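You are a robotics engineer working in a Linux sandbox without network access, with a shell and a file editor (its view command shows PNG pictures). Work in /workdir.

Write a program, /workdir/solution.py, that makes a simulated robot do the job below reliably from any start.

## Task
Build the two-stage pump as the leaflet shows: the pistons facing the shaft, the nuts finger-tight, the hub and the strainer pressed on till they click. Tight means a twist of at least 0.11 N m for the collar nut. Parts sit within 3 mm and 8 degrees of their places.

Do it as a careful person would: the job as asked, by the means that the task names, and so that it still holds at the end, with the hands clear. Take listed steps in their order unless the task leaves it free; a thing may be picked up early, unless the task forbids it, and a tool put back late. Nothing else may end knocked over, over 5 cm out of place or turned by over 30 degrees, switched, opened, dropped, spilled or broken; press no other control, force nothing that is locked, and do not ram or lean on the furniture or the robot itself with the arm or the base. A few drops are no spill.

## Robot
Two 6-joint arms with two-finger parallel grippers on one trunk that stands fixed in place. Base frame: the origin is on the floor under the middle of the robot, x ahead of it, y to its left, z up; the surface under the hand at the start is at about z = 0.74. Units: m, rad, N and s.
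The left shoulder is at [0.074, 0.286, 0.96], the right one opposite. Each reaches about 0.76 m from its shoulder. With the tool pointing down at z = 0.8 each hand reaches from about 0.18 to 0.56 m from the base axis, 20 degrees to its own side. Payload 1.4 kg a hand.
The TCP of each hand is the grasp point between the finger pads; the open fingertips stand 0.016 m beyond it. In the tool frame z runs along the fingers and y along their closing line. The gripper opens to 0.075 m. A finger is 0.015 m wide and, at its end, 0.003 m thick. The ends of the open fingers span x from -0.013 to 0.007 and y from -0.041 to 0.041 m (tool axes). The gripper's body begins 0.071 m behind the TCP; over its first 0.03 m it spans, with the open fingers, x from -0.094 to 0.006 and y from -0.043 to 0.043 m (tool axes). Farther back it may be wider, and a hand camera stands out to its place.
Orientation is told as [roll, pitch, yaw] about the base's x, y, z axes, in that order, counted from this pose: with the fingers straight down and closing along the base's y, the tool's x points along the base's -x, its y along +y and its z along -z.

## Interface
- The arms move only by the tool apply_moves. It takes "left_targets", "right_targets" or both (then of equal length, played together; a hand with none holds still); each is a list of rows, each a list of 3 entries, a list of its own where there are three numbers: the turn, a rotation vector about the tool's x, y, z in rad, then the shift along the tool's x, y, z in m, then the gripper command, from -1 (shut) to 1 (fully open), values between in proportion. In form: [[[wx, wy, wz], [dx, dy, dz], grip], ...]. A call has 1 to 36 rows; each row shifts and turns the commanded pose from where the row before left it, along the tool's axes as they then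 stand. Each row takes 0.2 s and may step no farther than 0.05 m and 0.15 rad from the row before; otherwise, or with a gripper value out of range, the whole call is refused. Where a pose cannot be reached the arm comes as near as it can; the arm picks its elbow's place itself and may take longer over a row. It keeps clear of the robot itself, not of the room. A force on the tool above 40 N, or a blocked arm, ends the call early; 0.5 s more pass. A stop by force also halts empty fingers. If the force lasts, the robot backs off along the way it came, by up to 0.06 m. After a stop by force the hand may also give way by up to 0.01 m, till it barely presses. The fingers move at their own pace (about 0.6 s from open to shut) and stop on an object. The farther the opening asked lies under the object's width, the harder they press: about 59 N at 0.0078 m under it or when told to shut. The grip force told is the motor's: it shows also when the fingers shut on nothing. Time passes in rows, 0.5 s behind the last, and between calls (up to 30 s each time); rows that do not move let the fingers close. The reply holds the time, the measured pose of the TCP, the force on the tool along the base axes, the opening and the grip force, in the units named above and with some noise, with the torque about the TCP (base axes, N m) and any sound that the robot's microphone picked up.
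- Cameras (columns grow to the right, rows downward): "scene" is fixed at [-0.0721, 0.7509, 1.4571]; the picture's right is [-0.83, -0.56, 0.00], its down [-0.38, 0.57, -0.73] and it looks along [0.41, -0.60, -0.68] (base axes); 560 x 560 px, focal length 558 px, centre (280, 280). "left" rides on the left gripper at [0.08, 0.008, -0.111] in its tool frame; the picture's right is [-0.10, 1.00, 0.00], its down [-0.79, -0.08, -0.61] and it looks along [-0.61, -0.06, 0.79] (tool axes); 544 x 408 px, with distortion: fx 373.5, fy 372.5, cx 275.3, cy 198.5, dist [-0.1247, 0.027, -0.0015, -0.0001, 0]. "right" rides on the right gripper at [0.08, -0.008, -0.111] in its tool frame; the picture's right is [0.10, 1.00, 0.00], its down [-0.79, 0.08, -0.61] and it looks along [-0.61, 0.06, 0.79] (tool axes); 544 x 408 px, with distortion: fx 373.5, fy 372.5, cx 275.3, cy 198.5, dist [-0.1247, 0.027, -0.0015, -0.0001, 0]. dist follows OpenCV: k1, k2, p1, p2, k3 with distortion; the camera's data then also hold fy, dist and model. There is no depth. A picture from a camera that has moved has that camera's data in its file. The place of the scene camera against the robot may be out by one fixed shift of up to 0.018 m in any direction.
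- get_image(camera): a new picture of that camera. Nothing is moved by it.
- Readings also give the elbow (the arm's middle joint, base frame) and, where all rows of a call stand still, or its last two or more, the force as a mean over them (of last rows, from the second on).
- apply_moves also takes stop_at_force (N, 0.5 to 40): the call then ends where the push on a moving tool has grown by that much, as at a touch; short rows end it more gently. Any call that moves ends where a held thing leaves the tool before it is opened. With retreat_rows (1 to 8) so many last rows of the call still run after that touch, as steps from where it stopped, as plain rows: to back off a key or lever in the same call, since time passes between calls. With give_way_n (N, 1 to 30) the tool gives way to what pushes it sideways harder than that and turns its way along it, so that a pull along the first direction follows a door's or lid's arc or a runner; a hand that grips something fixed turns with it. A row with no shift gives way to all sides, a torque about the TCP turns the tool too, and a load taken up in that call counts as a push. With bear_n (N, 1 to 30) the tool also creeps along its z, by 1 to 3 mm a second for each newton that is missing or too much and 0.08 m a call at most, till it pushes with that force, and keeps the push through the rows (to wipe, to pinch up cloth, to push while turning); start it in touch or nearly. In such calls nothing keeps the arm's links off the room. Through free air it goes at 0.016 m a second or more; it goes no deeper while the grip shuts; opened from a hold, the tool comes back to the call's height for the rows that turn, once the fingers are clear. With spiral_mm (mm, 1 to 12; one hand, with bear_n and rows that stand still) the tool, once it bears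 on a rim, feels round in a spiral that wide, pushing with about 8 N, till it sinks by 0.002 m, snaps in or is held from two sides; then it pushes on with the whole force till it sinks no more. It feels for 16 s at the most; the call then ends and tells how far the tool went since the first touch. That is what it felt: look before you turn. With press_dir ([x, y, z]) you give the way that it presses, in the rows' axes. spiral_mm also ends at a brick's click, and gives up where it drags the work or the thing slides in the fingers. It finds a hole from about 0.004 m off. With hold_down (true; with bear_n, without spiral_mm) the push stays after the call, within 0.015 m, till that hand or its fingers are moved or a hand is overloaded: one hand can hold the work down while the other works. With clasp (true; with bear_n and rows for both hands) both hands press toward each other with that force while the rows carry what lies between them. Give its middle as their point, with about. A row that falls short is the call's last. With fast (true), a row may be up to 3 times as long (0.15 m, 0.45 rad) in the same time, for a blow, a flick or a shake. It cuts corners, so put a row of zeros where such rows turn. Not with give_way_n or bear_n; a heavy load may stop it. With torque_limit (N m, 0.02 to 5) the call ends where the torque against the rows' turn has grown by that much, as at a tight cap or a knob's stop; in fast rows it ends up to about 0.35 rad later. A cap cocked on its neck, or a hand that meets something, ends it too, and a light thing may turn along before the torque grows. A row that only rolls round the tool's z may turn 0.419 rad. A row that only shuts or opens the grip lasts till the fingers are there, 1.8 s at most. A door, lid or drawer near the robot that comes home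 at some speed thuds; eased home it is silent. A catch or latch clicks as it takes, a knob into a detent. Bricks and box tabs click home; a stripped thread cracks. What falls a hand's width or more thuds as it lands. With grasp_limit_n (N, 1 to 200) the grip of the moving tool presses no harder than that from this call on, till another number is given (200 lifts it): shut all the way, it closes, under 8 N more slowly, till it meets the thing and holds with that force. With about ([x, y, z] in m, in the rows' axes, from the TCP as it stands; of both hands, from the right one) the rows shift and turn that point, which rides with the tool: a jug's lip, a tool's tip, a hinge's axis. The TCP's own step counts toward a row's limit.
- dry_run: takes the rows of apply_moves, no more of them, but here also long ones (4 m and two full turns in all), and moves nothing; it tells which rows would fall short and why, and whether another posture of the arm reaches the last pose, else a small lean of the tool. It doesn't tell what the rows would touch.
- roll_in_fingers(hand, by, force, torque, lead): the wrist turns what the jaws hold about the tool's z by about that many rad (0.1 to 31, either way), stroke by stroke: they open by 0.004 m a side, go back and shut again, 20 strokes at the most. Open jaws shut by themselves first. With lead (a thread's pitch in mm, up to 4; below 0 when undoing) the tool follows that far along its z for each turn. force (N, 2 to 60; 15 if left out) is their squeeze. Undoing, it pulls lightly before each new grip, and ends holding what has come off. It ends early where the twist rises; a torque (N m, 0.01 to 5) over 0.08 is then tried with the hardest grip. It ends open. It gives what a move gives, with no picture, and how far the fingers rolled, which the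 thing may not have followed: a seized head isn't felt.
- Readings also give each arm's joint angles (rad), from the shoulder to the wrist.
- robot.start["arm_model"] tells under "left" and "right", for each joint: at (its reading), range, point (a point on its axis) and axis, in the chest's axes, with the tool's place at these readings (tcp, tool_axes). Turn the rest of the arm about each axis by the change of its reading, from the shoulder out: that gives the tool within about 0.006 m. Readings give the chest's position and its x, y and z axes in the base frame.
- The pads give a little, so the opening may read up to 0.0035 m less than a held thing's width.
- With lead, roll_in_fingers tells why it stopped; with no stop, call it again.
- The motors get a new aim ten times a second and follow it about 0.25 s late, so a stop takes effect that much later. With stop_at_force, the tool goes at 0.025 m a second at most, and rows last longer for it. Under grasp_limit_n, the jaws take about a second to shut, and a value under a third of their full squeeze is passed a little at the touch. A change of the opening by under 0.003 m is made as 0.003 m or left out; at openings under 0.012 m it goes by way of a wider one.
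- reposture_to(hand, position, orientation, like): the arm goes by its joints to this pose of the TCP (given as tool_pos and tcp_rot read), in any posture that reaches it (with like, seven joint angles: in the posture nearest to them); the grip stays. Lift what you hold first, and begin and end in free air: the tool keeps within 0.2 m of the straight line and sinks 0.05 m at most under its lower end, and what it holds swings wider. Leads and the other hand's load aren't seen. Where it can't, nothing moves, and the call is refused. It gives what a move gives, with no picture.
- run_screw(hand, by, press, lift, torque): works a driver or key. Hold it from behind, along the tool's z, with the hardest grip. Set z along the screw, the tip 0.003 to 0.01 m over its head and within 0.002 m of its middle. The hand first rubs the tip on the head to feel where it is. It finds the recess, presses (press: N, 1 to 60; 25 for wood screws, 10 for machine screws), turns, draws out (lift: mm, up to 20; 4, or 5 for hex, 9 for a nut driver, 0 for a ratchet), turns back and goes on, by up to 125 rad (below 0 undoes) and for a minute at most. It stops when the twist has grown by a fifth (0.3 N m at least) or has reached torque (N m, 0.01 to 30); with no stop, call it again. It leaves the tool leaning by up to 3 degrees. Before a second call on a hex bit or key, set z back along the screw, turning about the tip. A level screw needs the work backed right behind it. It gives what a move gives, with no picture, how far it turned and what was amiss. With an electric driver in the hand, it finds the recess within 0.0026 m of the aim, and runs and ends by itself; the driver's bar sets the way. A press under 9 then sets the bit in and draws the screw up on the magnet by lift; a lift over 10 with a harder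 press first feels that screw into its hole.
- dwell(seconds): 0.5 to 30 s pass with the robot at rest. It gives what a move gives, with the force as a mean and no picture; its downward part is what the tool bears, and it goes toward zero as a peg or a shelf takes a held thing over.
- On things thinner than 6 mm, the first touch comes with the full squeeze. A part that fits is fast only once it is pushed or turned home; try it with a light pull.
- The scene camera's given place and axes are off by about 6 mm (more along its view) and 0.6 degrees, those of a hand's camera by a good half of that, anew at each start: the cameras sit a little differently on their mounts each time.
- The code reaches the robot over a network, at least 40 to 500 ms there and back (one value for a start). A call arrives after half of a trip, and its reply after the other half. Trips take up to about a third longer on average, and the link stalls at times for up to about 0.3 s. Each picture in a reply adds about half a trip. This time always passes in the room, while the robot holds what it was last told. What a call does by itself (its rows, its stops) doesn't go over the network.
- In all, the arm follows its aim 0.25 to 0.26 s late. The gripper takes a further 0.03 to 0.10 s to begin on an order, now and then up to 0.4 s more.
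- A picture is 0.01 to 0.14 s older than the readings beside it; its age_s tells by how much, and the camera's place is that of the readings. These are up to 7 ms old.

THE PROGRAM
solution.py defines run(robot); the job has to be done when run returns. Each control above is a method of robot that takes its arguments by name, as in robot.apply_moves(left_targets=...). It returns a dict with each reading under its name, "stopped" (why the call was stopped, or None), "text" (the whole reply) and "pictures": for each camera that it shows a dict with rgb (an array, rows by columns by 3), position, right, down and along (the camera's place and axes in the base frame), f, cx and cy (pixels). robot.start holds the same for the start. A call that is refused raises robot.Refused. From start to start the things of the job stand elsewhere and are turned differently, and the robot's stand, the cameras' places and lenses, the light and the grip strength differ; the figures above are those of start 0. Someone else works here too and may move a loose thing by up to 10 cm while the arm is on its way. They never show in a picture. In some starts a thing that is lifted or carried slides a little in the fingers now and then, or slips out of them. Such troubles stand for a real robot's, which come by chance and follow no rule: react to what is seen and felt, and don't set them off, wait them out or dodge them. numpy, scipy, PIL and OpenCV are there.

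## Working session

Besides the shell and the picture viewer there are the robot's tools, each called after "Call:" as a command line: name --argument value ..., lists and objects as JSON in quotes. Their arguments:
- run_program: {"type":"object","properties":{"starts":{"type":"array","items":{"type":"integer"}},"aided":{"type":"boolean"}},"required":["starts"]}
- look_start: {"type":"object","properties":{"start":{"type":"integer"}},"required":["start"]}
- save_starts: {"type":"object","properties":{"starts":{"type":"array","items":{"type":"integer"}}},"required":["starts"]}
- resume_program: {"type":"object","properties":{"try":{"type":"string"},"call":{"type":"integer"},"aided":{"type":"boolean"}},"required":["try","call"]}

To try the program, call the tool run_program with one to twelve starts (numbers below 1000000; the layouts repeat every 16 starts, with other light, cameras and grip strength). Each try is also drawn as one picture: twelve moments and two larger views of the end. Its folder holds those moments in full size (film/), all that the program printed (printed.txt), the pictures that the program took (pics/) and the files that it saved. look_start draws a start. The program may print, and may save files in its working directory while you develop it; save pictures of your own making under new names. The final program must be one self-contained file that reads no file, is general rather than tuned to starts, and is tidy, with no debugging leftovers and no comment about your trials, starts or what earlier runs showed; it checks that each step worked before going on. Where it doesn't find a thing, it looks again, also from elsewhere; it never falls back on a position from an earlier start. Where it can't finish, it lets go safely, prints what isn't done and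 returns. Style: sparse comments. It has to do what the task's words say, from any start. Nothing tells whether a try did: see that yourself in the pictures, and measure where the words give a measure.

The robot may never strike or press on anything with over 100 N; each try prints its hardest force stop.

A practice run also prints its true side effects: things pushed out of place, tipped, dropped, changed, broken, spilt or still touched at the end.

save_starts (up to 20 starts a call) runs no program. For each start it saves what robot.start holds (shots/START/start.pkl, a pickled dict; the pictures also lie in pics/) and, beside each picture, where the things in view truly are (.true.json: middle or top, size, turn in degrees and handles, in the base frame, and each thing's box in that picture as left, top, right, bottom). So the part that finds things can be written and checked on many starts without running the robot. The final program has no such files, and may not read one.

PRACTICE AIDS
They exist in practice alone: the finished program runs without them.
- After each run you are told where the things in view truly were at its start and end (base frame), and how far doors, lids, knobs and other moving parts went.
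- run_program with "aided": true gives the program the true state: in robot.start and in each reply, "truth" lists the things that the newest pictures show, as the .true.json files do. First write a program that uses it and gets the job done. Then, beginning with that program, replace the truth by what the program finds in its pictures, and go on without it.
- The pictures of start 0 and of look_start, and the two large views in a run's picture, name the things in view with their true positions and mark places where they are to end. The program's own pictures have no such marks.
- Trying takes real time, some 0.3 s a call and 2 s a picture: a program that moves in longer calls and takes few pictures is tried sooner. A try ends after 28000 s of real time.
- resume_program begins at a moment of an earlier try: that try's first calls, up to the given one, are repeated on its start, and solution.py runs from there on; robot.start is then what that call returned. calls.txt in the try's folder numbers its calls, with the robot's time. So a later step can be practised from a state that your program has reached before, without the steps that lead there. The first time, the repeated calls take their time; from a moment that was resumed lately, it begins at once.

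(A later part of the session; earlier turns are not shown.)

```bash
cd /workdir; grep -n "left\|spiral\|press\|pushed\|TROUBLE" runs/047_start84/log.txt | cut -c1-170 | head -120; cat dev/vv.py; cat dev/lib.py
```

```text
1:   6 mount left 0.595 [1.2 1.2 -9.4 3.3 -0.3 -1.9]
3:  18 first sight left 0.64 [0.452 0.037 0.737 -0.051 -0.001 0.029]
4:  20 pump left 0.62 [0.5 -2.0 1.7 -10.7 8.5 -10.2]
5:  22 pump left 0.632 [-1.5 1.8 0.8 3.8 -6.3 2.4]
6:  24 pump left 0.643 [-0.3 -1.2 3.6 4.6 -3.0 -4.9]
7:  26 pump left 0.614 [1.1 -0.6 0.3 -3.5 5.6 -3.0]
8:  28 pump left 0.687 [-0.6 0.7 -0.3 -1.1 7.8 -3.2]
9:  30 pump left 0.642 [-1.1 -0.0 0.7 -2.9 2.7 -0.1]
10:  32 pump left 0.659 [-1.1 -1.1 0.6 1.0 -2.9 -2.4]
32:  65 idler gear left 0.176 True tool [7.0 0.0] [0.541 0.173 0.761] 12
36:  77 TROUBLE the fingers meet something by the idler gear 
37:  78 idler gear left 0.184 True tool [7.0 -0.0] [0.541 0.173 0.761] 12
54: 113   press 17 [-0.8 0.3 -16.6 1.1 2.0 -1.3] [-2.8 1.6 4.0] 
55: 114   press 17.1 [-0.9 0.3 -16.6 1.1 2.0 -1.3] [-3.7 3.4 4.8] 
56: 115   spiral 16.5 [-3.0 2.2 6.3] the left tool went since the first touch: [-0.0004, 0.0001, -0.0004]
57: 116   press 16.7 [-0.9 0.4 -16.3 5.1 21.5 -3.1] [-3.1 2.1 4.8] 
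67: 134   press 16.3 [0.7 0.0 -15.9 1.6 2.3 1.1] [-0.1 0.2 4.7] 
68: 135   press 16.2 [0.8 0.0 -15.7 1.6 2.4 1.1] [-0.6 -0.2 5.7] 
69: 136   spiral 15.6 [-2.1 2.9 6.1] the left tool went since the first touch: [-0.0002, -0.0002, -0.0003]
70: 137   press 16.1 [1.2 0.7 -15.5 -10.7 6.3 -2.4] [2.4 -0.1 6.4] 
74: 145   press 17.5 [0.5 0.8 -17.0 -4.4 -3.8 5.8] [2.3 -1.3 5.7] 
75: 146   press 17.5 [0.5 0.8 -16.9 -3.7 -3.2 5.8] [2.9 -1.3 6.1] 
76: 147   spiral 17.1 [1.4 -0.9 11.0] the left tool went since the first touch: [-0.0001, -0.0001, -0.0001]
77: 148   press 17 [0.3 0.5 -16.4 2.1 -1.2 13.0] [0.0 0.4 5.7] 
87: 166   press 3.27 [2.1 -1.9 -2.6 -8.9 -4.3 0.6] [2.5 -1.9 6.7] 
92: 172 drive shaft left 0.0848 True tool [7.0 -0.0] [0.260 0.176 0.790] 15
115: 202   press 18.4 [0.3 0.3 -17.9 -1.7 -2.7 -0.9] [0.3 -0.9 4.8] 
117: 204   press 4.1 [2.9 -2.2 -3.7 -10.0 -12.2 10.5] [1.9 -0.7 4.1] 
123: 210 port plate left 0.545 True tool [7.0 -0.0] [0.307 0.376 0.749] 37
137: 240   press 53.5 [-0.5 0.3 -53.2 2.7 -1.2 -1.9] [-2.2 -0.3 3.1] 
138: 241   spiral 52.4 [-2.7 2.2 3.4] the left tool went since the first touch: [-0.0004, 0.0002, -0.0003]
139: 242   press 52.7 [0.3 0.7 -52.3 -13.3 3.0 -2.0] [-1.2 1.3 3.3] 
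146: 255   press 52.9 [1.2 0.1 -52.3 0.9 -0.7 -3.5] [2.5 -1.0 5.7] 
147: 256   spiral 4.41 [2.5 -2.0 3.1] the left tool went since the first touch: [-0.0015, 0.0012, -0.0484]
152: 262 eccentric bearing left 0.894 True tool [19.6 -0.0] [0.601 0.187 0.747] 40
172: 284   press 0.444 [2.1 0.3 0.5 -1.1 -3.1 -1.9] [0.1 1.0 9.4] 
177: 290 piston element left 1.12 True tool [13.9 -0.0] [0.280 0.101 0.753] 24
191: 314   press 42.8 [0.0 0.2 -42.3 1.0 4.3 1.0] [-0.3 0.3 4.9] 
192: 315   press 42.7 [-0.2 -0.1 -42.3 1.0 4.1 1.0] [1.1 -0.5 4.0] 
193: 316   spiral 42.3 [0.5 -0.5 5.5] the left tool went since the first touch: [-0.0002, -0.0001, 0.0002]
194: 317   press 42.2 [-1.2 -1.7 -41.6 19.8 23.3 3.3] [-1.5 1.1 5.9] 
204: 335   press 42.3 [1.4 -0.1 -41.9 2.0 -1.6 -0.7] [-2.9 1.3 4.7] 
205: 336   spiral 42.6 [2.9 -1.2 8.8] the left tool went since the first touch: [0.0001, -0.0002, 0.0001]
206: 337   press 42.4 [2.8 2.6 -41.8 -1.0 20.4 1.4] [1.2 1.0 5.9] 
216: 351   press 42.9 [-1.4 1.4 -42.1 1.5 4.5 -1.3] [3.0 -1.2 7.9] 
217: 352   press 42.9 [-1.3 1.5 -42.3 3.2 3.5 1.1] [1.3 -1.1 6.7] 
218: 353   spiral 41.8 [-4.8 3.0 6.0] the left tool went since the first touch: [-0.0003, -0.0001, 0.0001]
219: 354   press 42.4 [-0.6 1.8 -41.6 9.6 15.5 8.3] [0.0 0.0 7.9] 
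229: 372   press 41.9 [0.5 -0.7 -41.4 3.1 1.8 1.3] [-0.4 -0.5 5.1] 
230: 373   press 41.8 [0.3 -1.0 -41.2 1.8 1.4 1.0] [0.1 -0.3 6.5] 
231: 374   spiral 41.1 [-5.6 0.7 7.3] the left tool went since the first touch: [0.0009, 0.0007, 0.0001]
232: 375   press 41.3 [-2.0 -3.8 -40.7 30.5 -9.3 -3.3] [-3.8 0.9 5.6] 
242: 393   press 42.6 [-1.7 1.5 -42.2 0.7 -0.5 0.4] [-4.3 1.6 4.5] 
243: 394   press 42.7 [-1.5 1.8 -41.8 1.6 1.2 2.4] [1.9 -1.0 8.9] 
244: 395   spiral 42.1 [-5.1 1.8 6.4] the left tool went since the first touch: [0.0007, 0.001, 0.0001]
245: 396   press 42.5 [-3.7 -1.5 -42.0 27.2 -15.9 -1.2] [-4.8 1.1 4.4] 
255: 414   press 2.17 [2.5 -0.7 -1.3 -5.3 0.5 6.2] [-0.6 1.0 9.1] 
260: 420 piston element left 0.291 True tool [7.0 0.0] [0.309 -0.135 0.753] 24
274: 444   press 43.6 [0.4 0.9 -42.9 3.2 -1.5 -4.7] [0.3 1.4 7.0] 
275: 445   spiral 43.3 [-1.5 0.7 5.1] the left tool went since the first touch: [0.0, 0.0, -0.0001]
276: 446   press 43.4 [-0.3 -0.2 -42.7 22.7 -6.1 -2.9] [-1.5 0.9 6.7] 
286: 464   press 43.7 [-0.4 -0.1 -43.2 3.8 7.4 -1.6] [-0.1 0.6 5.2] 
287: 465   press 43.8 [-0.4 -0.0 -43.1 5.0 5.7 -1.6] [1.5 0.2 6.7] 
288: 466   spiral 43.8 [1.2 1.0 7.1] the left tool went since the first touch: [0.0, -0.0003, 0.0]
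289: 467   press 43.8 [0.2 1.0 -43.2 8.0 6.5 0.6] [1.1 1.0 6.0] 
299: 485   press 44.1 [-0.7 0.1 -43.6 2.1 4.3 3.1] [1.3 0.1 5.3] 
300: 486   press 43.9 [-0.6 0.2 -43.3 3.8 5.3 1.2] [-0.8 0.9 6.6] 
301: 487   spiral 44 [1.8 0.2 9.7] the left tool went since the first touch: [-0.0003, 0.0001, -0.0001]
302: 488   press 43.8 [-1.5 -1.3 -43.2 25.1 -0.8 7.9] [-0.4 -0.6 5.9] 
309: 497   press 43 [0.7 -0.8 -42.4 0.9 -1.0 1.3] [0.6 1.0 6.5] 
310: 498   press 43 [0.8 -0.7 -42.4 1.0 -1.0 1.3] [0.4 -0.7 6.1] 
311: 499   spiral 2.44 [0.100 0.200 0.500] the left tool went since the first touch: [-0.0021, -0.0025, -0.0408]
326: 523 TROUBLE the right arm can't reach there 
336: 548 piston element left 0.161 True tool [-0.000 -0.000] [0.319 -0.100 0.753] 24
347: 569   press 44.4 [-1.3 -0.4 -43.7 -5.6 9.4 -3.2] [0.6 -1.0 6.6] 
348: 570   press 44.4 [-1.4 -0.6 -43.7 -6.6 11.4 -3.2] [0.9 -2.6 6.6] 
349: 571   spiral 3.66 [-2.3 1.4 0.2] the left tool went since the first touch: [-0.0017, 0.0019, -0.0409]
350: 572   press 3.43 [0.8 -1.9 -2.9 -14.5 3.7 11.0] [-1.6 1.5 4.9] 
360: 590   press 3.24 [1.6 -1.5 -2.7 -13.5 -2.1 1.3] [0.7 4.0 5.3] 
361: 591   press 3.31 [1.6 -1.5 -2.7 -13.5 -2.1 1.3] [1.8 4.0 6.0] 
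362: 592   spiral 3.36 [2.6 4.2 9.7] the left tool went since the first touch: [0.0, 0.0, 0.0002]
363: 593   press 3.54 [1.6 -1.2 -2.9 -7.7 25.6 19.8] [3.6 3.9 6.8] 
373: 611   press 3.55 [1.7 -1.4 -3.3 -25.2 -6.7 6.6] [-1.0 12.4 2.8] 
374: 612   press 3.86 [1.8 -1.4 -3.4 -26.3 -4.7 6.5] [3.6 9.4 4.6] 
375: 613   spiral 2.49 [-1.6 -7.6 8.7] the left tool went since the first touch: [0.0003, 0.0018, -0.0004]
380: 619 bearing carrier left 2.44 True tool [27.8 0.0] [0.659 0.342 0.750] 43
383: 621 bearing carrier left 2.42 True tool [27.8 -0.0] [0.639 0.336 0.750] 43
395: 645   press 17 [0.8 0.8 -16.5 4.8 -1.0 0.1] [-1.0 0.6 5.4] 
396: 646   press 17.1 [0.6 0.5 -16.6 5.8 -0.6 0.1] [-0.4 1.0 5.8] 
397: 647   spiral 16.4 [-2.0 1.4 6.8] the left tool went since the first touch: [0.0002, -0.0001, -0.0001]
398: 648   press 16.4 [-0.5 -0.8 -15.8 32.9 9.9 0.1] [-0.9 -0.5 6.4] 
405: 661   press 17 [1.0 0.4 -16.4 6.8 -1.2 4.8] [-1.6 2.0 6.6] 
406: 662   press 17.2 [0.7 0.2 -16.6 6.8 -1.1 2.8] [-2.7 1.3 6.2] 
407: 663   spiral 16.5 [2.7 1.7 8.7] the left tool went since the first touch: [-0.0007, 0.0003, -0.0002]
408: 664   press 16.2 [2.2 1.1 -15.5 44.9 9.5 1.0] [1.1 1.1 6.5] 
418: 682   press 16.4 [0.3 0.9 -15.6 0.1 -3.4 1.0] [-1.1 4.8 7.9] 
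419: 683   press 16.5 [-0.0 0.9 -16.0 2.0 -2.7 1.0] [-3.5 3.5 4.3] 
420: 684   spiral 15.1 [-4.2 5.1 10.4] the left tool went since the first touch: [-0.0007, 0.0003, -0.0002]
421: 685   press 15.2 [0.9 0.6 -14.6 40.3 8.7 22.1] [-3.5 3.8 5.6] 
431: 703   press 16.7 [-0.1 0.6 -16.1 9.3 3.6 10.6] [0.4 2.4 5.3] 
432: 704   press 16.6 [-0.0 0.8 -16.0 9.3 3.6 10.6] [-0.1 3.1 5.7] 
433: 705   spiral 16.9 [1.4 3.2 9.9] the left tool went since the first touch: [-0.0045, 0.0004, 0.001]
434: 706   press 16.9 [4.0 0.1 -16.4 40.0 48.2 -29.6] [-0.6 0.5 4.8] 
444: 724   press 15.8 [0.2 1.8 -15.1 5.1 -2.6 -1.4] [-1.8 5.8 7.4] 
445: 725   press 15.8 [-0.1 1.5 -15.4 5.4 -0.4 0.6] [-2.6 4.5 4.2] 
446: 726   spiral 15.8 [-0.9 -0.4 5.0] the left tool went since the first touch: [-0.0034, 0.0034, 0.0011]
447: 727   press 2.95 [0.9 -7.1 -2.9 56.3 77.4 0.3] [2.1 -2.7 0.4] 
452: 733 collar nut left 1.51 True tool [19.6 0.0] [0.319 -0.189 0.748] 13
473: 778   press 8.16 [2.2 -0.3 -7.8 0.0 -4.7 6.2] [-4.9 2.4 3.8] 
474: 779   press 8.18 [2.2 -0.5 -7.8 0.0 -4.7 6.2] [-3.2 2.9 3.9] 
475: 780   spiral 7.87 [-4.7 1.6 6.6] the left tool went since the first touch: [0.0, 0.0, -0.0002]
476: 781   press 7.76 [1.9 -0.9 -7.1 5.5 -2.1 8.8] [-4.2 3.2 6.5] 
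486: 799   press 9.14 [-0.5 0.3 -8.5 -2.1 -1.1 1.1] [2.6 0.0 6.5] 
487: 800   spiral 8.78 [2.2 -0.9 8.8] the left tool went since the first touch: [0.0, -0.0003, 0.0003]
488: 801   press 8.77 [-0.4 0.9 -8.2 6.3 32.1 -2.0] [-0.3 0.3 5.8] 
498: 819   press 9.42 [-0.4 1.1 -8.8 -2.7 -5.4 3.0] [2.1 -0.8 6.7] 
499: 820   spiral 8.27 [-3.1 2.1 7.4] the left tool went since the first touch: [-0.0003, -0.0001, 0.0004]
500: 821   press 8.46 [-0.8 0.3 -7.9 18.5 29.7 6.3] [-2.3 1.8 5.7] 
510: 837   press 9.18 [2.1 -0.1 -8.7 1.4 -6.4 -0.1] [1.7 -2.6 5.1] 
511: 838   spiral 8.28 [-7.4 0.2 10.3] the left tool went since the first touch: [0.0006, 0.0006, 0.0]
import sys; sys.path.insert(0,'/workdir/dev')
from dl import *
# usage: vv.py RUN[_start] name-substrings... [-r radius] [-n cols] [-s scale] [-c] (clean too)
a=sys.argv[1:]; opt={'-r':0,'-n':3,'-s':0}
clean='-c' in a; a=[x for x in a if x!='-c']
for k in opt:
    if k in a: i=a.index(k); opt[k]=float(a[i+1]); del a[i:i+2]
d=sorted(glob.glob('/workdir/runs/%s*'%(a[0] if '_' in a[0] else '%03d_'%int(a[0]))))[0]
fs=[f for p in a[1:] for f in sorted(glob.glob(d+'/v/*')) if (('%04d_'%int(p.split(':')[0]) in f.split('/')[-1][:5] and p.partition(':')[2] in f) if p[0].isdigit() else p in f.split('/')[-1])]
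ims=[]
for f in fs:
    v=pickle.load(open(f,'rb')); px=np.vstack(v['px']+[np.zeros((0,2))])
    if opt['-r']:
        r=opt['-r']; s=opt['-s'] or 210/r; c=(px.min(0)+px.max(0))/2 if len(px) else np.array([272,150]); im=crop(v['rgb'],c,r,s); q=(c+r-px)*s
    else:
        s=opt['-s'] or 1; im=cv2.resize(v['rgb'][:300],None,fx=s,fy=s,interpolation=cv2.INTER_CUBIC)[::-1,::-1].copy(); q=np.array(im.shape[1::-1])-1-((px+.5)*s-.5)
    if clean: ims.append(im.copy())
    for u in np.round(q).astype(int):
        if 0<=u[0]<im.shape[1] and 0<=u[1]<im.shape[0]: im[u[1]:u[1]+1+(s>2.5),u[0]:u[0]+1+(s>2.5)]=(255,255,0)
    cv2.putText(im,f.split('/')[-1][:-4],(3,12),0,.4,(255,80,255),1); ims.append(im)
mont(ims,int(opt['-n']),'/workdir/tmp/v.png'); print(len(ims))
import glob,sys,os,time
sys.path.insert(0,'/workdir/dev')
from dl import *
for _f in sorted(glob.glob('/workdir/src/*.py')):
    exec(compile(open(_f).read(),_f,'exec'),globals())
exec(compile(open('/workdir/dev/dbg.py').read(),'dbg.py','exec'),globals())
def overlay(v,items,s=2,roi=None,col=(255,255,0)):
    im=cv2.resize(v.rgb,None,fx=s,fy=s,interpolation=cv2.INTER_CUBIC)
    for it in items:
        _,_,px,n,w=v.edges(it[0],it[1],it[2] if len(it)>2 else ())
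        for u in px:
            q=np.round((u+0.5)*s-0.5).astype(int)
            if s>=4: cv2.circle(im,tuple(int(a) for a in q),1,col,-1)
            else: im[max(q[1],0):q[1]+1+(s>2),max(q[0],0):q[0]+1+(s>2)]=col
    if roi is not None:
        c,r=roi; c=np.round(np.array(c)*s).astype(int); r=int(r*s); im=np.pad(im,((r,r),(r,r),(0,0)))[max(c[1],0):max(c[1],0)+2*r,max(c[0],0):max(c[0],0)+2*r]
    return im[::-1,::-1]
def state(run,tag='survey'):
    global REC
    class R: n=0
    REC=R(); job=load_state(glob.glob(f'/workdir/runs/{run}*/state_{tag}.pkl')[0]); REC=None
    job.scene.__dict__.setdefault('astray',set())
    for a in job.arms: a.offset=np.eye(4); a.scene=job.scene
    for v in job.survey.views: v.arm.place(v)
    return job
def score_scene(sc,truth,verbose=True):
    TP=truth_parts([t for t in truth if t['name']!='gear board']); pairs=[]
    for q in TP:
        c=[(norm((p.middle-q.middle)[:2]),i) for i,p in enumerate(sc.parts) if p.kind is q.kind]
        if c and min(c)[0]<.04: pairs.append((q,sc.parts[min(c)[1]]))
        else: print('MISSING',q.kind.name,q.middle)
    a=np.array([q.middle[:2] for q,p in pairs]); b=np.array([p.middle[:2] for q,p in pairs]); u,_,vt=np.linalg.svd((b-b.mean(0)).T@(a-a.mean(0))); R=u@vt
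    e=(b-b.mean(0))-(a-a.mean(0))@R.T; th=math.atan2(R[1,0],R[0,0]); out=[]
    for (q,p),d in zip(pairs,e):
        dy=wrap(yaw_of(p.pose)-yaw_of(q.pose)-th,q.kind.period)/DEG if q.kind.period and q.upright else math.acos(np.clip(p.pose[:3,2]@q.pose[:3,2],-1,1))/DEG
        out.append('%s b%.1f e%.0f z%.0f y%.0f'%(q.kind.name.split()[-1][:4],p.belief,norm(d)*1e3,(p.middle-q.middle)[2]*1e3,dy))
    if verbose: print(' | '.join(out))
    print('extra',[(p.kind.name,round(p.belief,1),p.middle.round(2)) for p in sc.guesses if p not in [b for a,b in pairs]])
def view_of(run,pat,job=None):
    f=sorted(glob.glob(glob.glob('/workdir/runs/%s*'%run)[0]+'/v/%s'%pat))[0]; v=pickle.load(open(f,'rb'))
    V=View.__new__(View); V.__dict__.update(v['cam']); V.rgb=v['rgb']; V._slopes=V._tints=None; V.opening=v['opening']; V.pose=v['mount']
    mask=np.zeros(V.rgb.shape[:2],np.uint8)
    for side,shape in FINGERS.items():
        for wedge in shape.pieces: cv2.fillConvexPoly(mask,cv2.convexHull(np.round(V.pixels(wedge.corners()*MM+Y*side*V.opening/2)).astype(np.int32)),1)
    V.blocked=cv2.dilate(mask,np.ones((5,5),np.uint8))>0; V.pose=v['pose']; V.tool=v['tool']; V.rec=v
    if job: V.arm=job.arms[v['side']=='right']
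    return V
```

```bash
cd /workdir; cat src/20_view* src/30_chain*
```

```text
# ---------------------------------------------------------------- pictures and model fitting

def behind_trunk(eyes, points):
    """Whether the edge of the trunk's plate hides each point from its eye."""
    above, depth = eyes[..., 2] - 0.87, eyes[..., 2] - points[..., 2]
    edge = eyes + (points - eyes) * (above / np.maximum(depth, MM))[..., None]
    return (above > 0) & (depth > above) & (edge[..., 0] < 0.176) & (np.abs(edge[..., 1]) < 0.45)


class View:
    """A picture with the pose of its camera; `blocked` marks the pixels that show the fingers."""

    def __init__(self, picture):
        self.rgb = picture["rgb"][:290]
        axes = np.array([picture["right"], picture["down"], picture["along"]], float).T
        self.told = frame(picture["position"], Rotation.from_matrix(axes).as_matrix())
        self.pose = self.told
        self.focal = np.array([picture["f"], picture.get("fy", picture["f"])])
        self.centre = np.array([picture["cx"], picture["cy"]])
        self.dist = np.array(picture.get("dist", np.zeros(5)), float)
        self.blocked = np.zeros(self.rgb.shape[:2], bool)
        self._slopes = self._tints = None

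    def shrunk(self, scale):
        small = copy.copy(self)
        small.rgb = cv2.resize(self.rgb, None, fx=scale, fy=scale, interpolation=cv2.INTER_AREA)
        small.blocked = cv2.resize(self.blocked.astype(np.uint8), small.rgb.shape[1::-1]) > 0
        small.focal, small.centre = self.focal * scale, (self.centre + 0.5) * scale - 0.5
        small._slopes = small._tints = None
        return small

    @property
    def slopes(self):
        if self._slopes is None:
            tone = cv2.GaussianBlur(np.sqrt(self.rgb.astype(np.float32) + 10) * 16, (0, 0), 0.6)
            self._slopes = [cv2.Scharr(tone, cv2.CV_32F, *order, scale=1 / 32) for order in ((1, 0), (0, 1))]
        return self._slopes

    @property
    def tints(self):
        """How WARM and how GREY each pixel is; the green mat is neither."""
        if self._tints is None:
            red, green, blue = np.moveaxis(cv2.GaussianBlur(self.rgb.astype(np.float32), (0, 0), 0.7), 2, 0)
            total = red + green + blue + 40
            warm = np.clip(((red - blue) / total - 0.06) / 0.07, 0, 1)
            mat = np.clip(((green - red) / total - 0.02) / 0.05, 0, 1)
            self._tints = np.array([warm, 1 - np.maximum(warm, mat)])
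        return self._tints

    def layers(self):
        """How much of an edge lies near each pixel, for eight directions of its normal; then WARM and GREY."""
        gx, gy = self.slopes
        xx, xy, yy = (cv2.transform(product, np.full((1, 3), 1 / 3)) for product in (gx * gx, gx * gy, gy * gy))
        edges = []
        for cos, sin in polar(1.0, np.arange(8) * math.pi / 8).tolist():
            across = xx * cos ** 2 + xy * (2 * cos * sin) + yy * sin ** 2
            edge = cv2.dilate((across / (xx + yy + 1e-6)) ** 3 * across / (across + 36), np.ones((3, 3)))
            edges.append(cv2.GaussianBlur(edge, (0, 0), 0.9))
        return np.concatenate([np.array(edges) - 0.5 * np.roll(edges, 4, 0), self.tints]) * ~self.blocked

    def pixels(self, points):
        local = (points - self.pose[:3, 3]) @ self.pose[:3, :3]
        x, y = np.moveaxis(np.clip(local[..., :2] / np.maximum(local[..., 2:], 1e-3), -1.3, 1.3), -1, 0)
        k1, k2, p1, p2, k3 = self.dist
        r2 = x * x + y * y
        gain = 1 + r2 * (k1 + r2 * (k2 + r2 * k3))
        return np.stack([x * gain + 2 * p1 * x * y + p2 * (r2 + 2 * x * x),
                         y * gain + p1 * (r2 + 2 * y * y) + 2 * p2 * x * y], -1) * self.focal + self.centre

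    def on_level(self, pixels, height):
        matrix = np.array([[self.focal[0], 0, self.centre[0]], [0, self.focal[1], self.centre[1]], [0, 0, 1]])
        plain = cv2.undistortPoints(np.array(pixels, float).reshape(-1, 1, 2), matrix, self.dist)[:, 0]
        rays = np.c_[plain, np.ones(len(plain))] @ self.pose[:3, :3].T
        return self.pose[:3, 3] + rays * ((height - self.pose[2, 3]) / np.minimum(rays[:, 2], -1e-3))[:, None]

    def normals(self, points, tangents):
        """The pixels of edge samples, their normals in the picture and their lengths in pixels to the metre."""
        pixels = self.pixels(points)
        along = (self.pixels(points + tangents * 1e-4) - pixels) * 1e4
        return pixels, unit(along)[..., ::-1] * [1, -1], norm(along)

    def shows(self, pixels, margin=3):
        size = np.array(self.rgb.shape[1::-1])
        cell = np.clip(np.round(pixels), 0, size - 1).astype(int)
        return ((pixels > margin) & (pixels < size - 1 - margin)).all(-1) & ~self.blocked[cell[..., 1], cell[..., 0]]

    def clear(self, points, others):
        """Which of the points are in the picture and hidden by none of the (shape, pose) pairs."""
        seen = self.shows(self.pixels(points)) & ~behind_trunk(self.pose[:3, 3], points)
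        for shape, pose in others:
            if seen.any():
                back = inv(pose)
                seen[seen] = ~shape.hides(carry(back, points[seen]), carry(back, self.pose[:3, 3]))
        return seen

    def edges(self, shape, pose, others=()):
        """Visible edge samples of a shape: their indices, places, pixels, normals in the picture and weights."""
        index = shape.outline(carry(inv(pose), self.pose[:3, 3]))
        index = index[self.clear(carry(pose, shape.points[index] + shape.away[index] * 1.3 * MM), others)]
        points = carry(pose, shape.points[index])
        pixels, normals, length = self.normals(points, shape.tangents[index] @ pose[:3, :3].T)
        length = np.minimum(length * norm(points - self.pose[:3, 3]) / self.focal[0], 1)
        return index, points, pixels, normals, shape.weights[index] * length

    def crossings(self, pixels, normals, reach):
        """Offsets and strengths of the picture's edges that lie across each normal."""
        offsets = np.arange(-reach - 0.5, reach + 0.6, 0.5)
        grid = (pixels[:, None] + normals[:, None] * offsets[:, None]).astype(np.float32)
        gx, gy = (cv2.remap(slope, grid, None, cv2.INTER_LINEAR) for slope in self.slopes)
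        across = ((gx * normals[:, :1, None] + gy * normals[:, 1:, None]) ** 2).mean(2)
        power = np.sqrt(across)
        left, middle, right = power[:, :-2], power[:, 1:-1], power[:, 2:]
        aligned = (across / ((gx ** 2 + gy ** 2).mean(2) + 1e-6))[:, 1:-1] ** 2
        strength = (middle > left) & (middle >= right) & self.shows(grid[:, 1:-1], 1)
        strength = strength * aligned * middle ** 2 / (middle ** 2 + 5.0 ** 2)
        return offsets[1:-1] + 0.25 * (left - right) / np.minimum(left - 2 * middle + right, -1e-6), strength


class Fit:
    """The pose at which some shapes lie on the edges of the pictures.

    Each sight is (view, shape, pose, others). All poses are moved alike: by `move`, a twist in the frame `about`
    whose expected size is `sigma`.
    """

    def __init__(self, sights, about, sigma, reaches=(6, 3, 2), start=None):
        sigma = np.maximum(sigma, 1e-7)
        prior = np.diag(sigma ** -2.0)
        state = np.zeros(6) if start is None else np.array(start, float)
        self.quality, self.weakest, self.count, self.info = 0.0, 0.0, 0.0, np.zeros((6, 6))
        for reach in reaches:
            rows = [row for row in (self._rows(sight, about, state, reach) for sight in sights) if row]
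            if not rows:
                break
            jacobian, offsets, strength, weight, normals = (np.concatenate(column) for column in zip(*rows))
            step = np.zeros(6)
            for blur in np.geomspace(reach * 0.55, max(0.6, reach * 0.2), 7):
                pull = strength * np.exp(-0.5 * ((offsets - (jacobian @ step)[:, None]) / blur) ** 2)
                total = pull.sum(1)
                aim = (pull * offsets).sum(1) / (total + 1e-9)
                trust = weight * total / (total + 0.25) / (1.5 + blur) ** 2
                self.info = jacobian.T @ (jacobian * trust[:, None])
                step = np.linalg.solve(self.info + prior, jacobian.T @ (trust * aim) - prior @ state)
            state = state + step
            match = (strength * np.exp(-0.5 * (offsets - (jacobian @ step)[:, None]) ** 2 / 0.9 ** 2)).max(1)
            self.count = weight.sum()
            self.quality = (weight * match).sum() / (self.count + 5)
            shares = weight * (polar(1.0, np.arange(6) * math.pi / 6) @ normals.T) ** 4
            self.weakest = (shares @ match / (shares.sum(1) + 2)).min()
        self.state = state
        self.spread = np.sqrt(np.diag(np.linalg.inv(self.info + prior)))
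        self.move = about @ twist(state) @ inv(about)

    @staticmethod
    def _rows(sight, about, state, reach):
        view, shape, pose, others = sight
        moved = about @ twist(state)
        move = moved @ inv(about)
        _, points, pixels, normals, weight = view.edges(shape, move @ pose, others)
        if len(points) == 0:
            return None
        axes = about[:3, :3].T
        nudges = [np.broadcast_to(axis, points.shape) for axis in axes]
        nudges += [np.cross(axis, points - moved[:3, 3]) for axis in axes]
        jacobian = np.stack([((view.pixels(points + 1e-5 * nudge) - pixels) * normals).sum(1) * 1e5
                             for nudge in nudges], 1)
        return (jacobian, *view.crossings(pixels, normals, reach), weight, normals)


def layer_of(normals):
    return np.round(np.arctan2(normals[..., 1], normals[..., 0]) * 8 / math.pi).astype(int) % 8


def best_fit(sights, about, sigma, reaches, starts, enough=1.0):
    best = None
    for start in starts:
        fit = Fit(sights, about, sigma, reaches, start)
        if best is None or fit.quality > best.quality:
            best = fit
        if best.quality > enough:
            break
    return best


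def scatter(sigma, count):
    return np.vstack([np.zeros(6), np.random.default_rng(0).normal(0, sigma, (count - 1, 6))])


def sizes(shift, turn):
    return np.r_[np.broadcast_to(shift, 3) * MM, np.broadcast_to(turn, 3) * DEG]
# ---------------------------------------------------------------- kinematics

DOWN = np.diag([-1.0, 1.0, -1.0])
JOINTS = [0, 1, 3, 4, 5, 6]
WRIST = np.array([-43, 0, -166]) * MM
HAND_CORNERS = np.array([(x, y * side, z) for x, y, z in ((88, 0, -124), (0, 42, 0), (0, 53, -53), (-83, 54, -67))
                         for side in (1, -1)]) * MM


def read_pose(reply, side):
    return frame(reply[side + "_tool_pos"], Rotation.from_euler("xyz", reply[side + "_tcp_rot"]).as_matrix() @ DOWN)


def gaps(goals, poses):
    """Shifts and turns, in the outer axes, that take each pose to its goal."""
    turns = goals[:, :3, :3] @ poses[:, :3, :3].transpose(0, 2, 1)
    return np.c_[goals[:, :3, 3] - poses[:, :3, 3], Rotation.from_matrix(turns).as_rotvec()]


def trunk_gaps(readings):
    """How far the hand's corners stay beside and above the trunk's plate, and off the shoulders."""
    x, y, z = np.moveaxis(HAND_CORNERS @ readings[:, :3, :3].transpose(0, 2, 1) + readings[:, None, :3, 3], -1, 0)
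    return np.maximum(x - 0.172, np.abs(y) - 0.451), z - 0.877, np.hypot(x - 0.06, np.abs(y) - 0.3) - 0.068


class Chain:
    """An arm's joints, and how the true tool lies off its readings (joint offsets, sag, base and tool)."""
    PRIOR = np.r_[[0.05] * 6, [0.04] * 4, [0.015, 0.015, 0.008], [0.02] * 3, [0.003] * 3, [0.015] * 3]

    def __init__(self, start, side):
        model = start["arm_model"][side]
        chest = frame(start["chest position"], Rotation.from_matrix(np.array(start["chest axes"]).T).as_matrix())
        self.at, self.range = np.array(model["at"])[JOINTS], np.array(model["range"])[JOINTS]
        self.points = carry(chest, np.array(model["point"])[JOINTS])
        self.axes = unit(np.array(model["axis"])[JOINTS]) @ chest[:3, :3].T
        self.home = chest @ frame(model["tcp"], Rotation.from_matrix(np.array(model["tool_axes"]).T).as_matrix())
        self.screws = np.zeros((6, 4, 4))
        for screw, axis, point in zip(self.screws, self.axes, self.points):
            screw[:3, :3], screw[:3, 3] = np.cross(axis, -np.eye(3)), np.cross(point, axis)
        self.shoulder = np.r_[self.points[0, :2], self.points[1, 2]]
        self.range[2, 0] = 0.45
        self.sightings = []
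        self.adopt(np.zeros(len(self.PRIOR)))

    def adopt(self, errors):
        self.errors = errors
        self.base = frame(self.shoulder) @ twist(errors[10:16]) @ frame(-self.shoulder)
        self.tool = twist(errors[16:])

    def nominal(self, joints):
        """Tool poses, Jacobians and the joints' places for rows of joint angles."""
        pose, axes, points = np.broadcast_to(np.eye(4), (len(joints), 4, 4)), [], []
        for k, screw in enumerate(self.screws):
            axes.append(pose[:, :3, :3] @ self.axes[k])
            points.append(pose[:, :3, :3] @ self.points[k] + pose[:, :3, 3])
            angle = (joints[:, k] - self.at[k])[:, None, None]
            pose = pose @ (np.eye(4) + np.sin(angle) * screw + (1 - np.cos(angle)) * (screw @ screw))
        pose, axes, points = pose @ self.home, np.stack(axes, 1), np.stack(points, 1)
        jacobian = np.concatenate([np.cross(axes, pose[:, None, :3, 3] - points), axes], 2).transpose(0, 2, 1)
        return pose, jacobian, points

    def wrists(self, poses, joints):
        """For each tool pose, the frame of the link that the last joint turns against."""
        back = np.tile(frame(WRIST), (len(poses), 1, 1))
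        back[:, :3, :3] = Rotation.from_rotvec(-Z * joints[:, 5:] * (self.axes[5] @ self.home[:3, 2])).as_matrix()
        return poses @ back

    def _bend(self, jacobian):
        return self.errors[:6] + np.pad(self.errors[6:10] * jacobian[:, 2, 1:5], ((0, 0), (1, 1)))

    def warp(self, joints):
        """The frames that turn tool readings at these joint angles into true poses."""
        pose, jacobian, _ = self.nominal(joints)
        return self.base @ self.nominal(joints + self._bend(jacobian))[0] @ np.linalg.inv(pose)

    def true(self, reading, joints):
        return self.warp(joints[None])[0] @ reading @ self.tool

    def reading(self, pose, joints):
        return inv(self.warp(joints[None])[0]) @ pose @ inv(self.tool)

    def solve(self, poses, near=None):
        """Joint angles for true tool poses, and how far (rad) each stays from the limits; below 0 if out of reach."""
        goals = inv(self.base) @ np.array(poses).reshape(-1, 4, 4) @ inv(self.tool)
        if near is None:
            away = goals[:, :2, 3] - 0.08 * goals[:, :2, 2] + 0.043 * -goals[:, :2, 0] - self.shoulder[:2]
            heading = np.arctan2(away[:, 1], away[:, 0])
            spin = wrap(np.arctan2(-goals[:, 0, 1], goals[:, 1, 1]) - heading)
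            joints = np.tile([0, 0.7, 1.3, 0.9, 1.57, 0], (len(goals), 1))
            joints[:, 0], joints[:, 5] = heading * self.axes[0, 2], spin * np.sign(self.axes[5, 2])
        else:
            joints = np.broadcast_to(near, (len(goals), 6)) + self.errors[:6]
        for _ in range(14):
            pose, jacobian, _ = self.nominal(joints)
            gap, across = gaps(goals, pose), jacobian.transpose(0, 2, 1)
            if np.abs(gap).max(initial=0) < 1e-5:
                break
            step = np.linalg.solve(across @ jacobian + 2e-5 * np.eye(6), across @ gap[..., None])[..., 0]
            joints = joints + step / np.maximum(1, np.abs(step).max(1, keepdims=True) / 0.45)
        joints = joints - self._bend(jacobian)
        room = np.minimum(joints - self.range[:, 0], self.range[:, 1] - joints).min(1) - 0.1
        beside, above, off = trunk_gaps(self.nominal(joints)[0])
        room = np.minimum(room, 8 * np.minimum(np.maximum(beside, above), off).min(1) + 0.04)
        return joints, np.where(np.abs(gap).max(1) < 3e-4, room, -1.0)

    def learn(self, joints, reading, pose, info):
        """Adds a true tool pose seen in a picture and fits the errors anew."""
        cover = np.linalg.inv(info + np.diag([50.0] * 3 + [10.0] * 3) ** 2) + np.diag([4e-4] * 3 + [2e-3] * 3) ** 2
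        self.sightings.append((joints, reading, pose, np.linalg.cholesky(np.linalg.inv(cover)).T))
        self._refit()

    def rebase(self, move):
        self.sightings = [(joints, reading, move @ pose, scale) for joints, reading, pose, scale in self.sightings]
        self.errors[10:16] = untwist(frame(-self.shoulder) @ move @ self.base @ frame(self.shoulder))
        self._refit()

    def _refit(self):
        joints, readings, poses, scales = (np.array(column) for column in zip(*self.sightings))

        def misses(errors):
            self.adopt(errors)
            return np.einsum("ijk,ik->ij", scales, gaps(poses, self.warp(joints) @ readings @ self.tool))

        errors = self.errors
        for _ in range(3):
            miss = misses(errors)
            weight = np.repeat(1 / (1 + (miss ** 2).sum(1) / 25), 6)
            slope = np.array([(miss - misses(errors + 1e-5 * axis)).ravel() * 1e5 for axis in np.eye(len(errors))])
            normal = (slope * weight) @ slope.T + np.diag(self.PRIOR ** -2)
            errors = errors + np.linalg.solve(normal, (slope * weight) @ miss.ravel() - errors / self.PRIOR ** 2)
        self.adopt(errors)
```

```bash
cd /workdir; sed -n 28,90p runs/047_start84/log.txt | cut -c1-190; ls runs/047_start84/v | head -60 | tr '\n' ' '; grep -n "def show" -A22 dev/dbg.py
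```

```text
  49   pump 0.622 594 [0.0 0.3 0.4 1.6 -1.2 -4.6] [0.4 0.4 0.4 2.8 2.7 2.6]
  49 views 10 0.054 0.0616
  65 ('eccentric bearing', 5.0) ('suction strainer', 5.0) ('gear board', 5.0) ('bronze spacer', 4.8) ('shaft bearing', 4.8) ('idler gear', 4.5) ('coupling hub', 3.6) ('port plate', 3.4) ('pi
  65 STATE survey real 304 s sim 168 rss 204 max 204
  65 idler gear left 0.176 True tool [7.0 0.0] [0.541 0.173 0.761] 12
  68   pump 0.573 371 [0.4 -0.4 -0.3 1.6 -6.3 4.0] [0.4 0.4 0.7 4.5 3.9 2.8]
  68   seen eccentric bearing idler gear [0.052 -0.337 -0.000 -0.000 0.000 -0.064]
  70   part 0.504 0.42 245 [-0.124 0.485 0.900 -0.000 0.000 -0.948]
  77 TROUBLE the fingers meet something by the idler gear 
  78 idler gear left 0.184 True tool [7.0 -0.0] [0.541 0.173 0.761] 12
  80   seen gear board eccentric bearing idler gear bearing carrier suction strainer [1.9 3.0 -0.0 0.0 -0.0 13.6]
  82   part 0.62 0.535 254 [-0.5 -0.1 1.7 0.0 0.0 -1.0]
  90   closed 11 12 0 [0.7 0.7 1.3 -2.3 0.4 0.5] [-1.8 -0.3 1.7]
  92   held 0.512 181 [-2.4 -0.1 -0.2 -0.5 7.2 11.9] slid 0.588 wide 0.598 [-4.7 0.1 2.6 -0.2 2.9 12.1]
  94   pump 0.583 403 [0.5 0.7 0.8 -0.8 -1.1 3.0] [0.1 0.2 0.2 2.3 2.1 2.2]
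  94   held 0.546 184 [-0.4 0.0 0.5 0.1 1.7 -2.4] slid 0.554 wide 0.557 [-1.4 0.1 1.7 0.1 -2.8 -4.2]
  94   align [-0.6 -0.5 0.3 -9.6 -0.6 -6.7]
  98   pump 0.587 400 [0.3 0.1 1.3 -2.0 -3.1 1.8] [0.1 0.1 0.2 2.1 2.0 2.2]
  98   held 0.555 182 [-0.3 0.0 0.3 -0.1 0.2 -1.7] slid 0.56 wide 0.563 [-1.0 0.1 1.3 -0.3 -5.2 -2.4]
  98   align [1.3 -0.5 2.1 -5.2 -5.6 2.7]
 103   pump 0.585 402 [0.4 0.5 -0.1 1.7 -0.4 3.4] [0.1 0.1 0.2 2.2 2.1 2.2]
 103   held 0.554 183 [-0.258 0.015 0.312 -0.111 -0.166 -0.467] slid 0.554 wide 0.555 [-0.9 0.1 1.1 -0.1 -5.4 -0.6]
 103   align [0.7 0.8 -1.0 5.1 1.0 6.1]
 108   pump 0.576 400 [-0.4 0.2 -0.9 1.5 0.3 2.1] [0.1 0.2 0.2 2.3 2.1 2.2]
 108   held 0.558 184 [-0.246 0.035 0.298 0.151 -0.402 0.185] slid 0.562 wide 0.566 [-0.8 0.1 1.1 0.2 -5.7 -0.1]
 108   align [-1.1 0.9 -2.5 -0.2 3.4 -0.6]
 113   press 17 [-0.8 0.3 -16.6 1.1 2.0 -1.3] [-2.8 1.6 4.0] 
 114   press 17.1 [-0.9 0.3 -16.6 1.1 2.0 -1.3] [-3.7 3.4 4.8] 
 115   spiral 16.5 [-3.0 2.2 6.3] the left tool went since the first touch: [-0.0004, 0.0001, -0.0004]
 116   press 16.7 [-0.9 0.4 -16.3 5.1 21.5 -3.1] [-3.1 2.1 4.8] 
 119   pump 0.586 397 [0.368 -0.032 0.210 0.315 -0.450 1.305] [0.1 0.1 0.2 2.2 2.0 2.2]
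 119   held 0.566 182 [0.0 0.1 0.1 0.2 -4.3 6.3] slid 0.567 wide 0.561 [-0.3 0.1 0.6 0.6 -13.4 8.2]
 119   align [-2.5 0.8 2.2 8.2 27.2 -11.8]
 124   pump 0.583 390 [-0.4 -0.5 1.1 -1.8 -2.4 -0.1] [0.1 0.1 0.2 2.2 2.1 2.2]
 124   held 0.552 178 [0.0 0.0 0.0 -0.1 -2.9 1.7] slid 0.555 wide 0.551 [-0.3 0.1 0.4 -0.2 -10.2 2.3]
 124   align [1.8 -1.5 4.3 -5.4 -7.9 -3.1]
 129   pump 0.577 400 [-0.051 -0.061 0.104 0.211 -0.141 0.639] [0.1 0.1 0.2 2.2 2.1 2.2]
 129   held 0.549 184 [-0.143 0.044 0.175 0.028 -0.887 0.348] slid 0.549 wide 0.546 [-0.6 0.1 0.7 0.1 -5.6 0.7]
 129   align [0.581 -1.161 -0.185 1.469 -0.504 1.349]
 134   press 16.3 [0.7 0.0 -15.9 1.6 2.3 1.1] [-0.1 0.2 4.7] 
 135   press 16.2 [0.8 0.0 -15.7 1.6 2.4 1.1] [-0.6 -0.2 5.7] 
 136   spiral 15.6 [-2.1 2.9 6.1] the left tool went since the first touch: [-0.0002, -0.0002, -0.0003]
 137   press 16.1 [1.2 0.7 -15.5 -10.7 6.3 -2.4] [2.4 -0.1 6.4] 
 140   pump 0.6 395 [-1.3 -1.3 -1.0 1.8 0.6 -1.7] [0.1 0.1 0.2 2.3 2.1 2.2]
 140   held 0.556 179 [0.2 0.0 0.0 -0.0 -9.1 9.4] slid 0.555 wide 0.568 [-0.1 0.1 0.6 0.3 -28.3 11.3]
 140   align [-0.9 -0.1 -0.1 -0.8 15.7 -13.8]
 145   press 17.5 [0.5 0.8 -17.0 -4.4 -3.8 5.8] [2.3 -1.3 5.7] 
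 146   press 17.5 [0.5 0.8 -16.9 -3.7 -3.2 5.8] [2.9 -1.3 6.1] 
 147   spiral 17.1 [1.4 -0.9 11.0] the left tool went since the first touch: [-0.0001, -0.0001, -0.0001]
 148   press 17 [0.3 0.5 -16.4 2.1 -1.2 13.0] [0.0 0.4 5.7] 
 151   pump 0.584 397 [0.634 1.069 0.333 0.099 0.479 0.826] [0.1 0.1 0.2 2.2 2.0 2.2]
 151   held 0.548 180 [0.1 -0.0 -0.0 -0.4 -7.9 3.9] slid 0.548 wide 0.555 [-0.2 0.0 0.5 -0.7 -22.9 4.3]
 151   align [0.1 3.0 1.9 9.7 5.1 10.8]
 156   pump 0.593 394 [1.2 1.3 0.5 -0.7 -3.2 5.2] [0.1 0.1 0.2 2.2 2.0 2.1]
 156   held 0.54 177 [0.0 -0.0 0.0 -0.5 -4.3 0.3] slid 0.54 wide 0.544 [-0.3 0.0 0.4 -1.2 -14.3 0.7]
 156   align [2.8 -0.7 2.8 -4.1 -8.5 1.9]
 161   pump 0.579 403 [-1.1 -1.4 -0.6 1.6 1.5 -2.4] [0.1 0.2 0.2 2.3 2.1 2.2]
 161   held 0.544 180 [-0.1 0.0 0.1 -0.2 -3.0 0.7] slid 0.545 wide 0.546 [-0.4 0.1 0.6 -0.4 -10.3 0.6]
 161   align [-0.5 -0.7 -0.5 2.5 5.1 -2.3]
 166   press 3.27 [2.1 -1.9 -2.6 -8.9 -4.3 0.6] [2.5 -1.9 6.7] 
 167   home 3.11 [2.1 -2.2 9.0] 
 172   pump 0.685 440 [-0.351 -1.163 0.405 -0.091 0.617 -0.762] [0.2 0.2 0.3 2.5 2.4 2.3]
 172   fitted idler gear 0.636 201 [0.5 -0.2 0.3 6.3 17.0 -2.2] [0.3 -30.4 21.3 10.7 15.0 -525.8]
0049_0001_pump.pkl 0049_0002_pump.pkl 0049_0003_pump.pkl 0049_0004_pump.pkl 0049_0005_pump.pkl 0049_0006_pump.pkl 0049_0007_pump.pkl 0049_0008_pump.pkl 0052_0009_stock.pkl 0054_0010_stock.pkl 0056_0011_stock.pkl 0058_0012_stock.pkl 0060_0013_stock.pkl 0063_0014_stock.pkl 0065_0015_stock.pkl 0068_0016_pump.pkl 0068_0017_stock.pkl 0070_0018_part.pkl 0080_0019_stock.pkl 0082_0020_part.pkl 0092_0021_held.pkl 0094_0022_pump.pkl 0094_0023_held.pkl 0098_0024_pump.pkl 0098_0025_held.pkl 0103_0026_pump.pkl 0103_0027_held.pkl 0108_0028_pump.pkl 0108_0029_held.pkl 0119_0030_pump.pkl 0119_0031_held.pkl 0124_0032_pump.pkl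 0124_0033_held.pkl 0129_0034_pump.pkl 0129_0035_held.pkl 0140_0036_pump.pkl 0140_0037_held.pkl 0151_0038_pump.pkl 0151_0039_held.pkl 0156_0040_pump.pkl 0156_0041_held.pkl 0161_0042_pump.pkl 0161_0043_held.pkl 0172_0044_pump.pkl 0172_0045_fitted.pkl 0174_0046_stock.pkl 0176_0047_part.pkl 0184_0048_held.pkl 0186_0049_pump.pkl 0186_0050_held.pkl 0186_0051_held.pkl 0186_0052_fitted.pkl 0192_0053_pump.pkl 0192_0054_held.pkl 0192_0055_held.pkl 0192_0056_fitted.pkl 0197_0057_pump.pkl 0197_0058_held.pkl 0197_0059_held.pkl 0197_0060_fitted.pkl 25:def show(view,tag,sights):
26-    if REC is None: return
27-    os.makedirs('v',exist_ok=True); SHOWN[0]+=1
28-    px=[view.edges(*s[1:])[2] for s in sights]
29-    pickle.dump(dict(rgb=view.rgb,px=px,tag=tag,n=REC.n,pose=view.pose,tool=view.tool,side=view.arm.side,opening=view.opening,mount=view.arm.mount,
30-       truth=getattr(REC,'seen',None),solids=[(name_of(s[1]),s[2]) for s in sights],others=[(name_of(o[0]),o[1]) for o in sights[0][3]],
31-       cam=dict(focal=view.focal,centre=view.centre,dist=view.dist),pump=JOB.scene.pump),open(f'v/{REC.n:04d}_{SHOWN[0]:04d}_{tag}.pkl','wb'))
32-def named():
33-    d={'HOUSING':HOUSING}
34-    for k in KINDS: d['K:'+k.name]=k; d['S:'+k.name]=k.shape
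35-    for n,v in globals().items():
36-        if isinstance(v,Shape): d[n]=v
37-    return d
38-def name_of(o): return next((n for n,v in named().items() if v is o),'?')
39-def save_state(job,tag):
40-    keep=job.mishaps; job.mishaps=None
41-    try: save_state_(job,tag)
42-    finally: job.mishaps=keep
43-def save_state_(job,tag):
44-    ids={id(v):n for n,v in named().items()}; ids[id(REC)]='REC'
45-    for n,v in globals().items():
46-        if isinstance(v,type) and v.__module__==Job.__module__: ids[id(v)]='C:'+n
47-    class P(pickle.Pickler):
```

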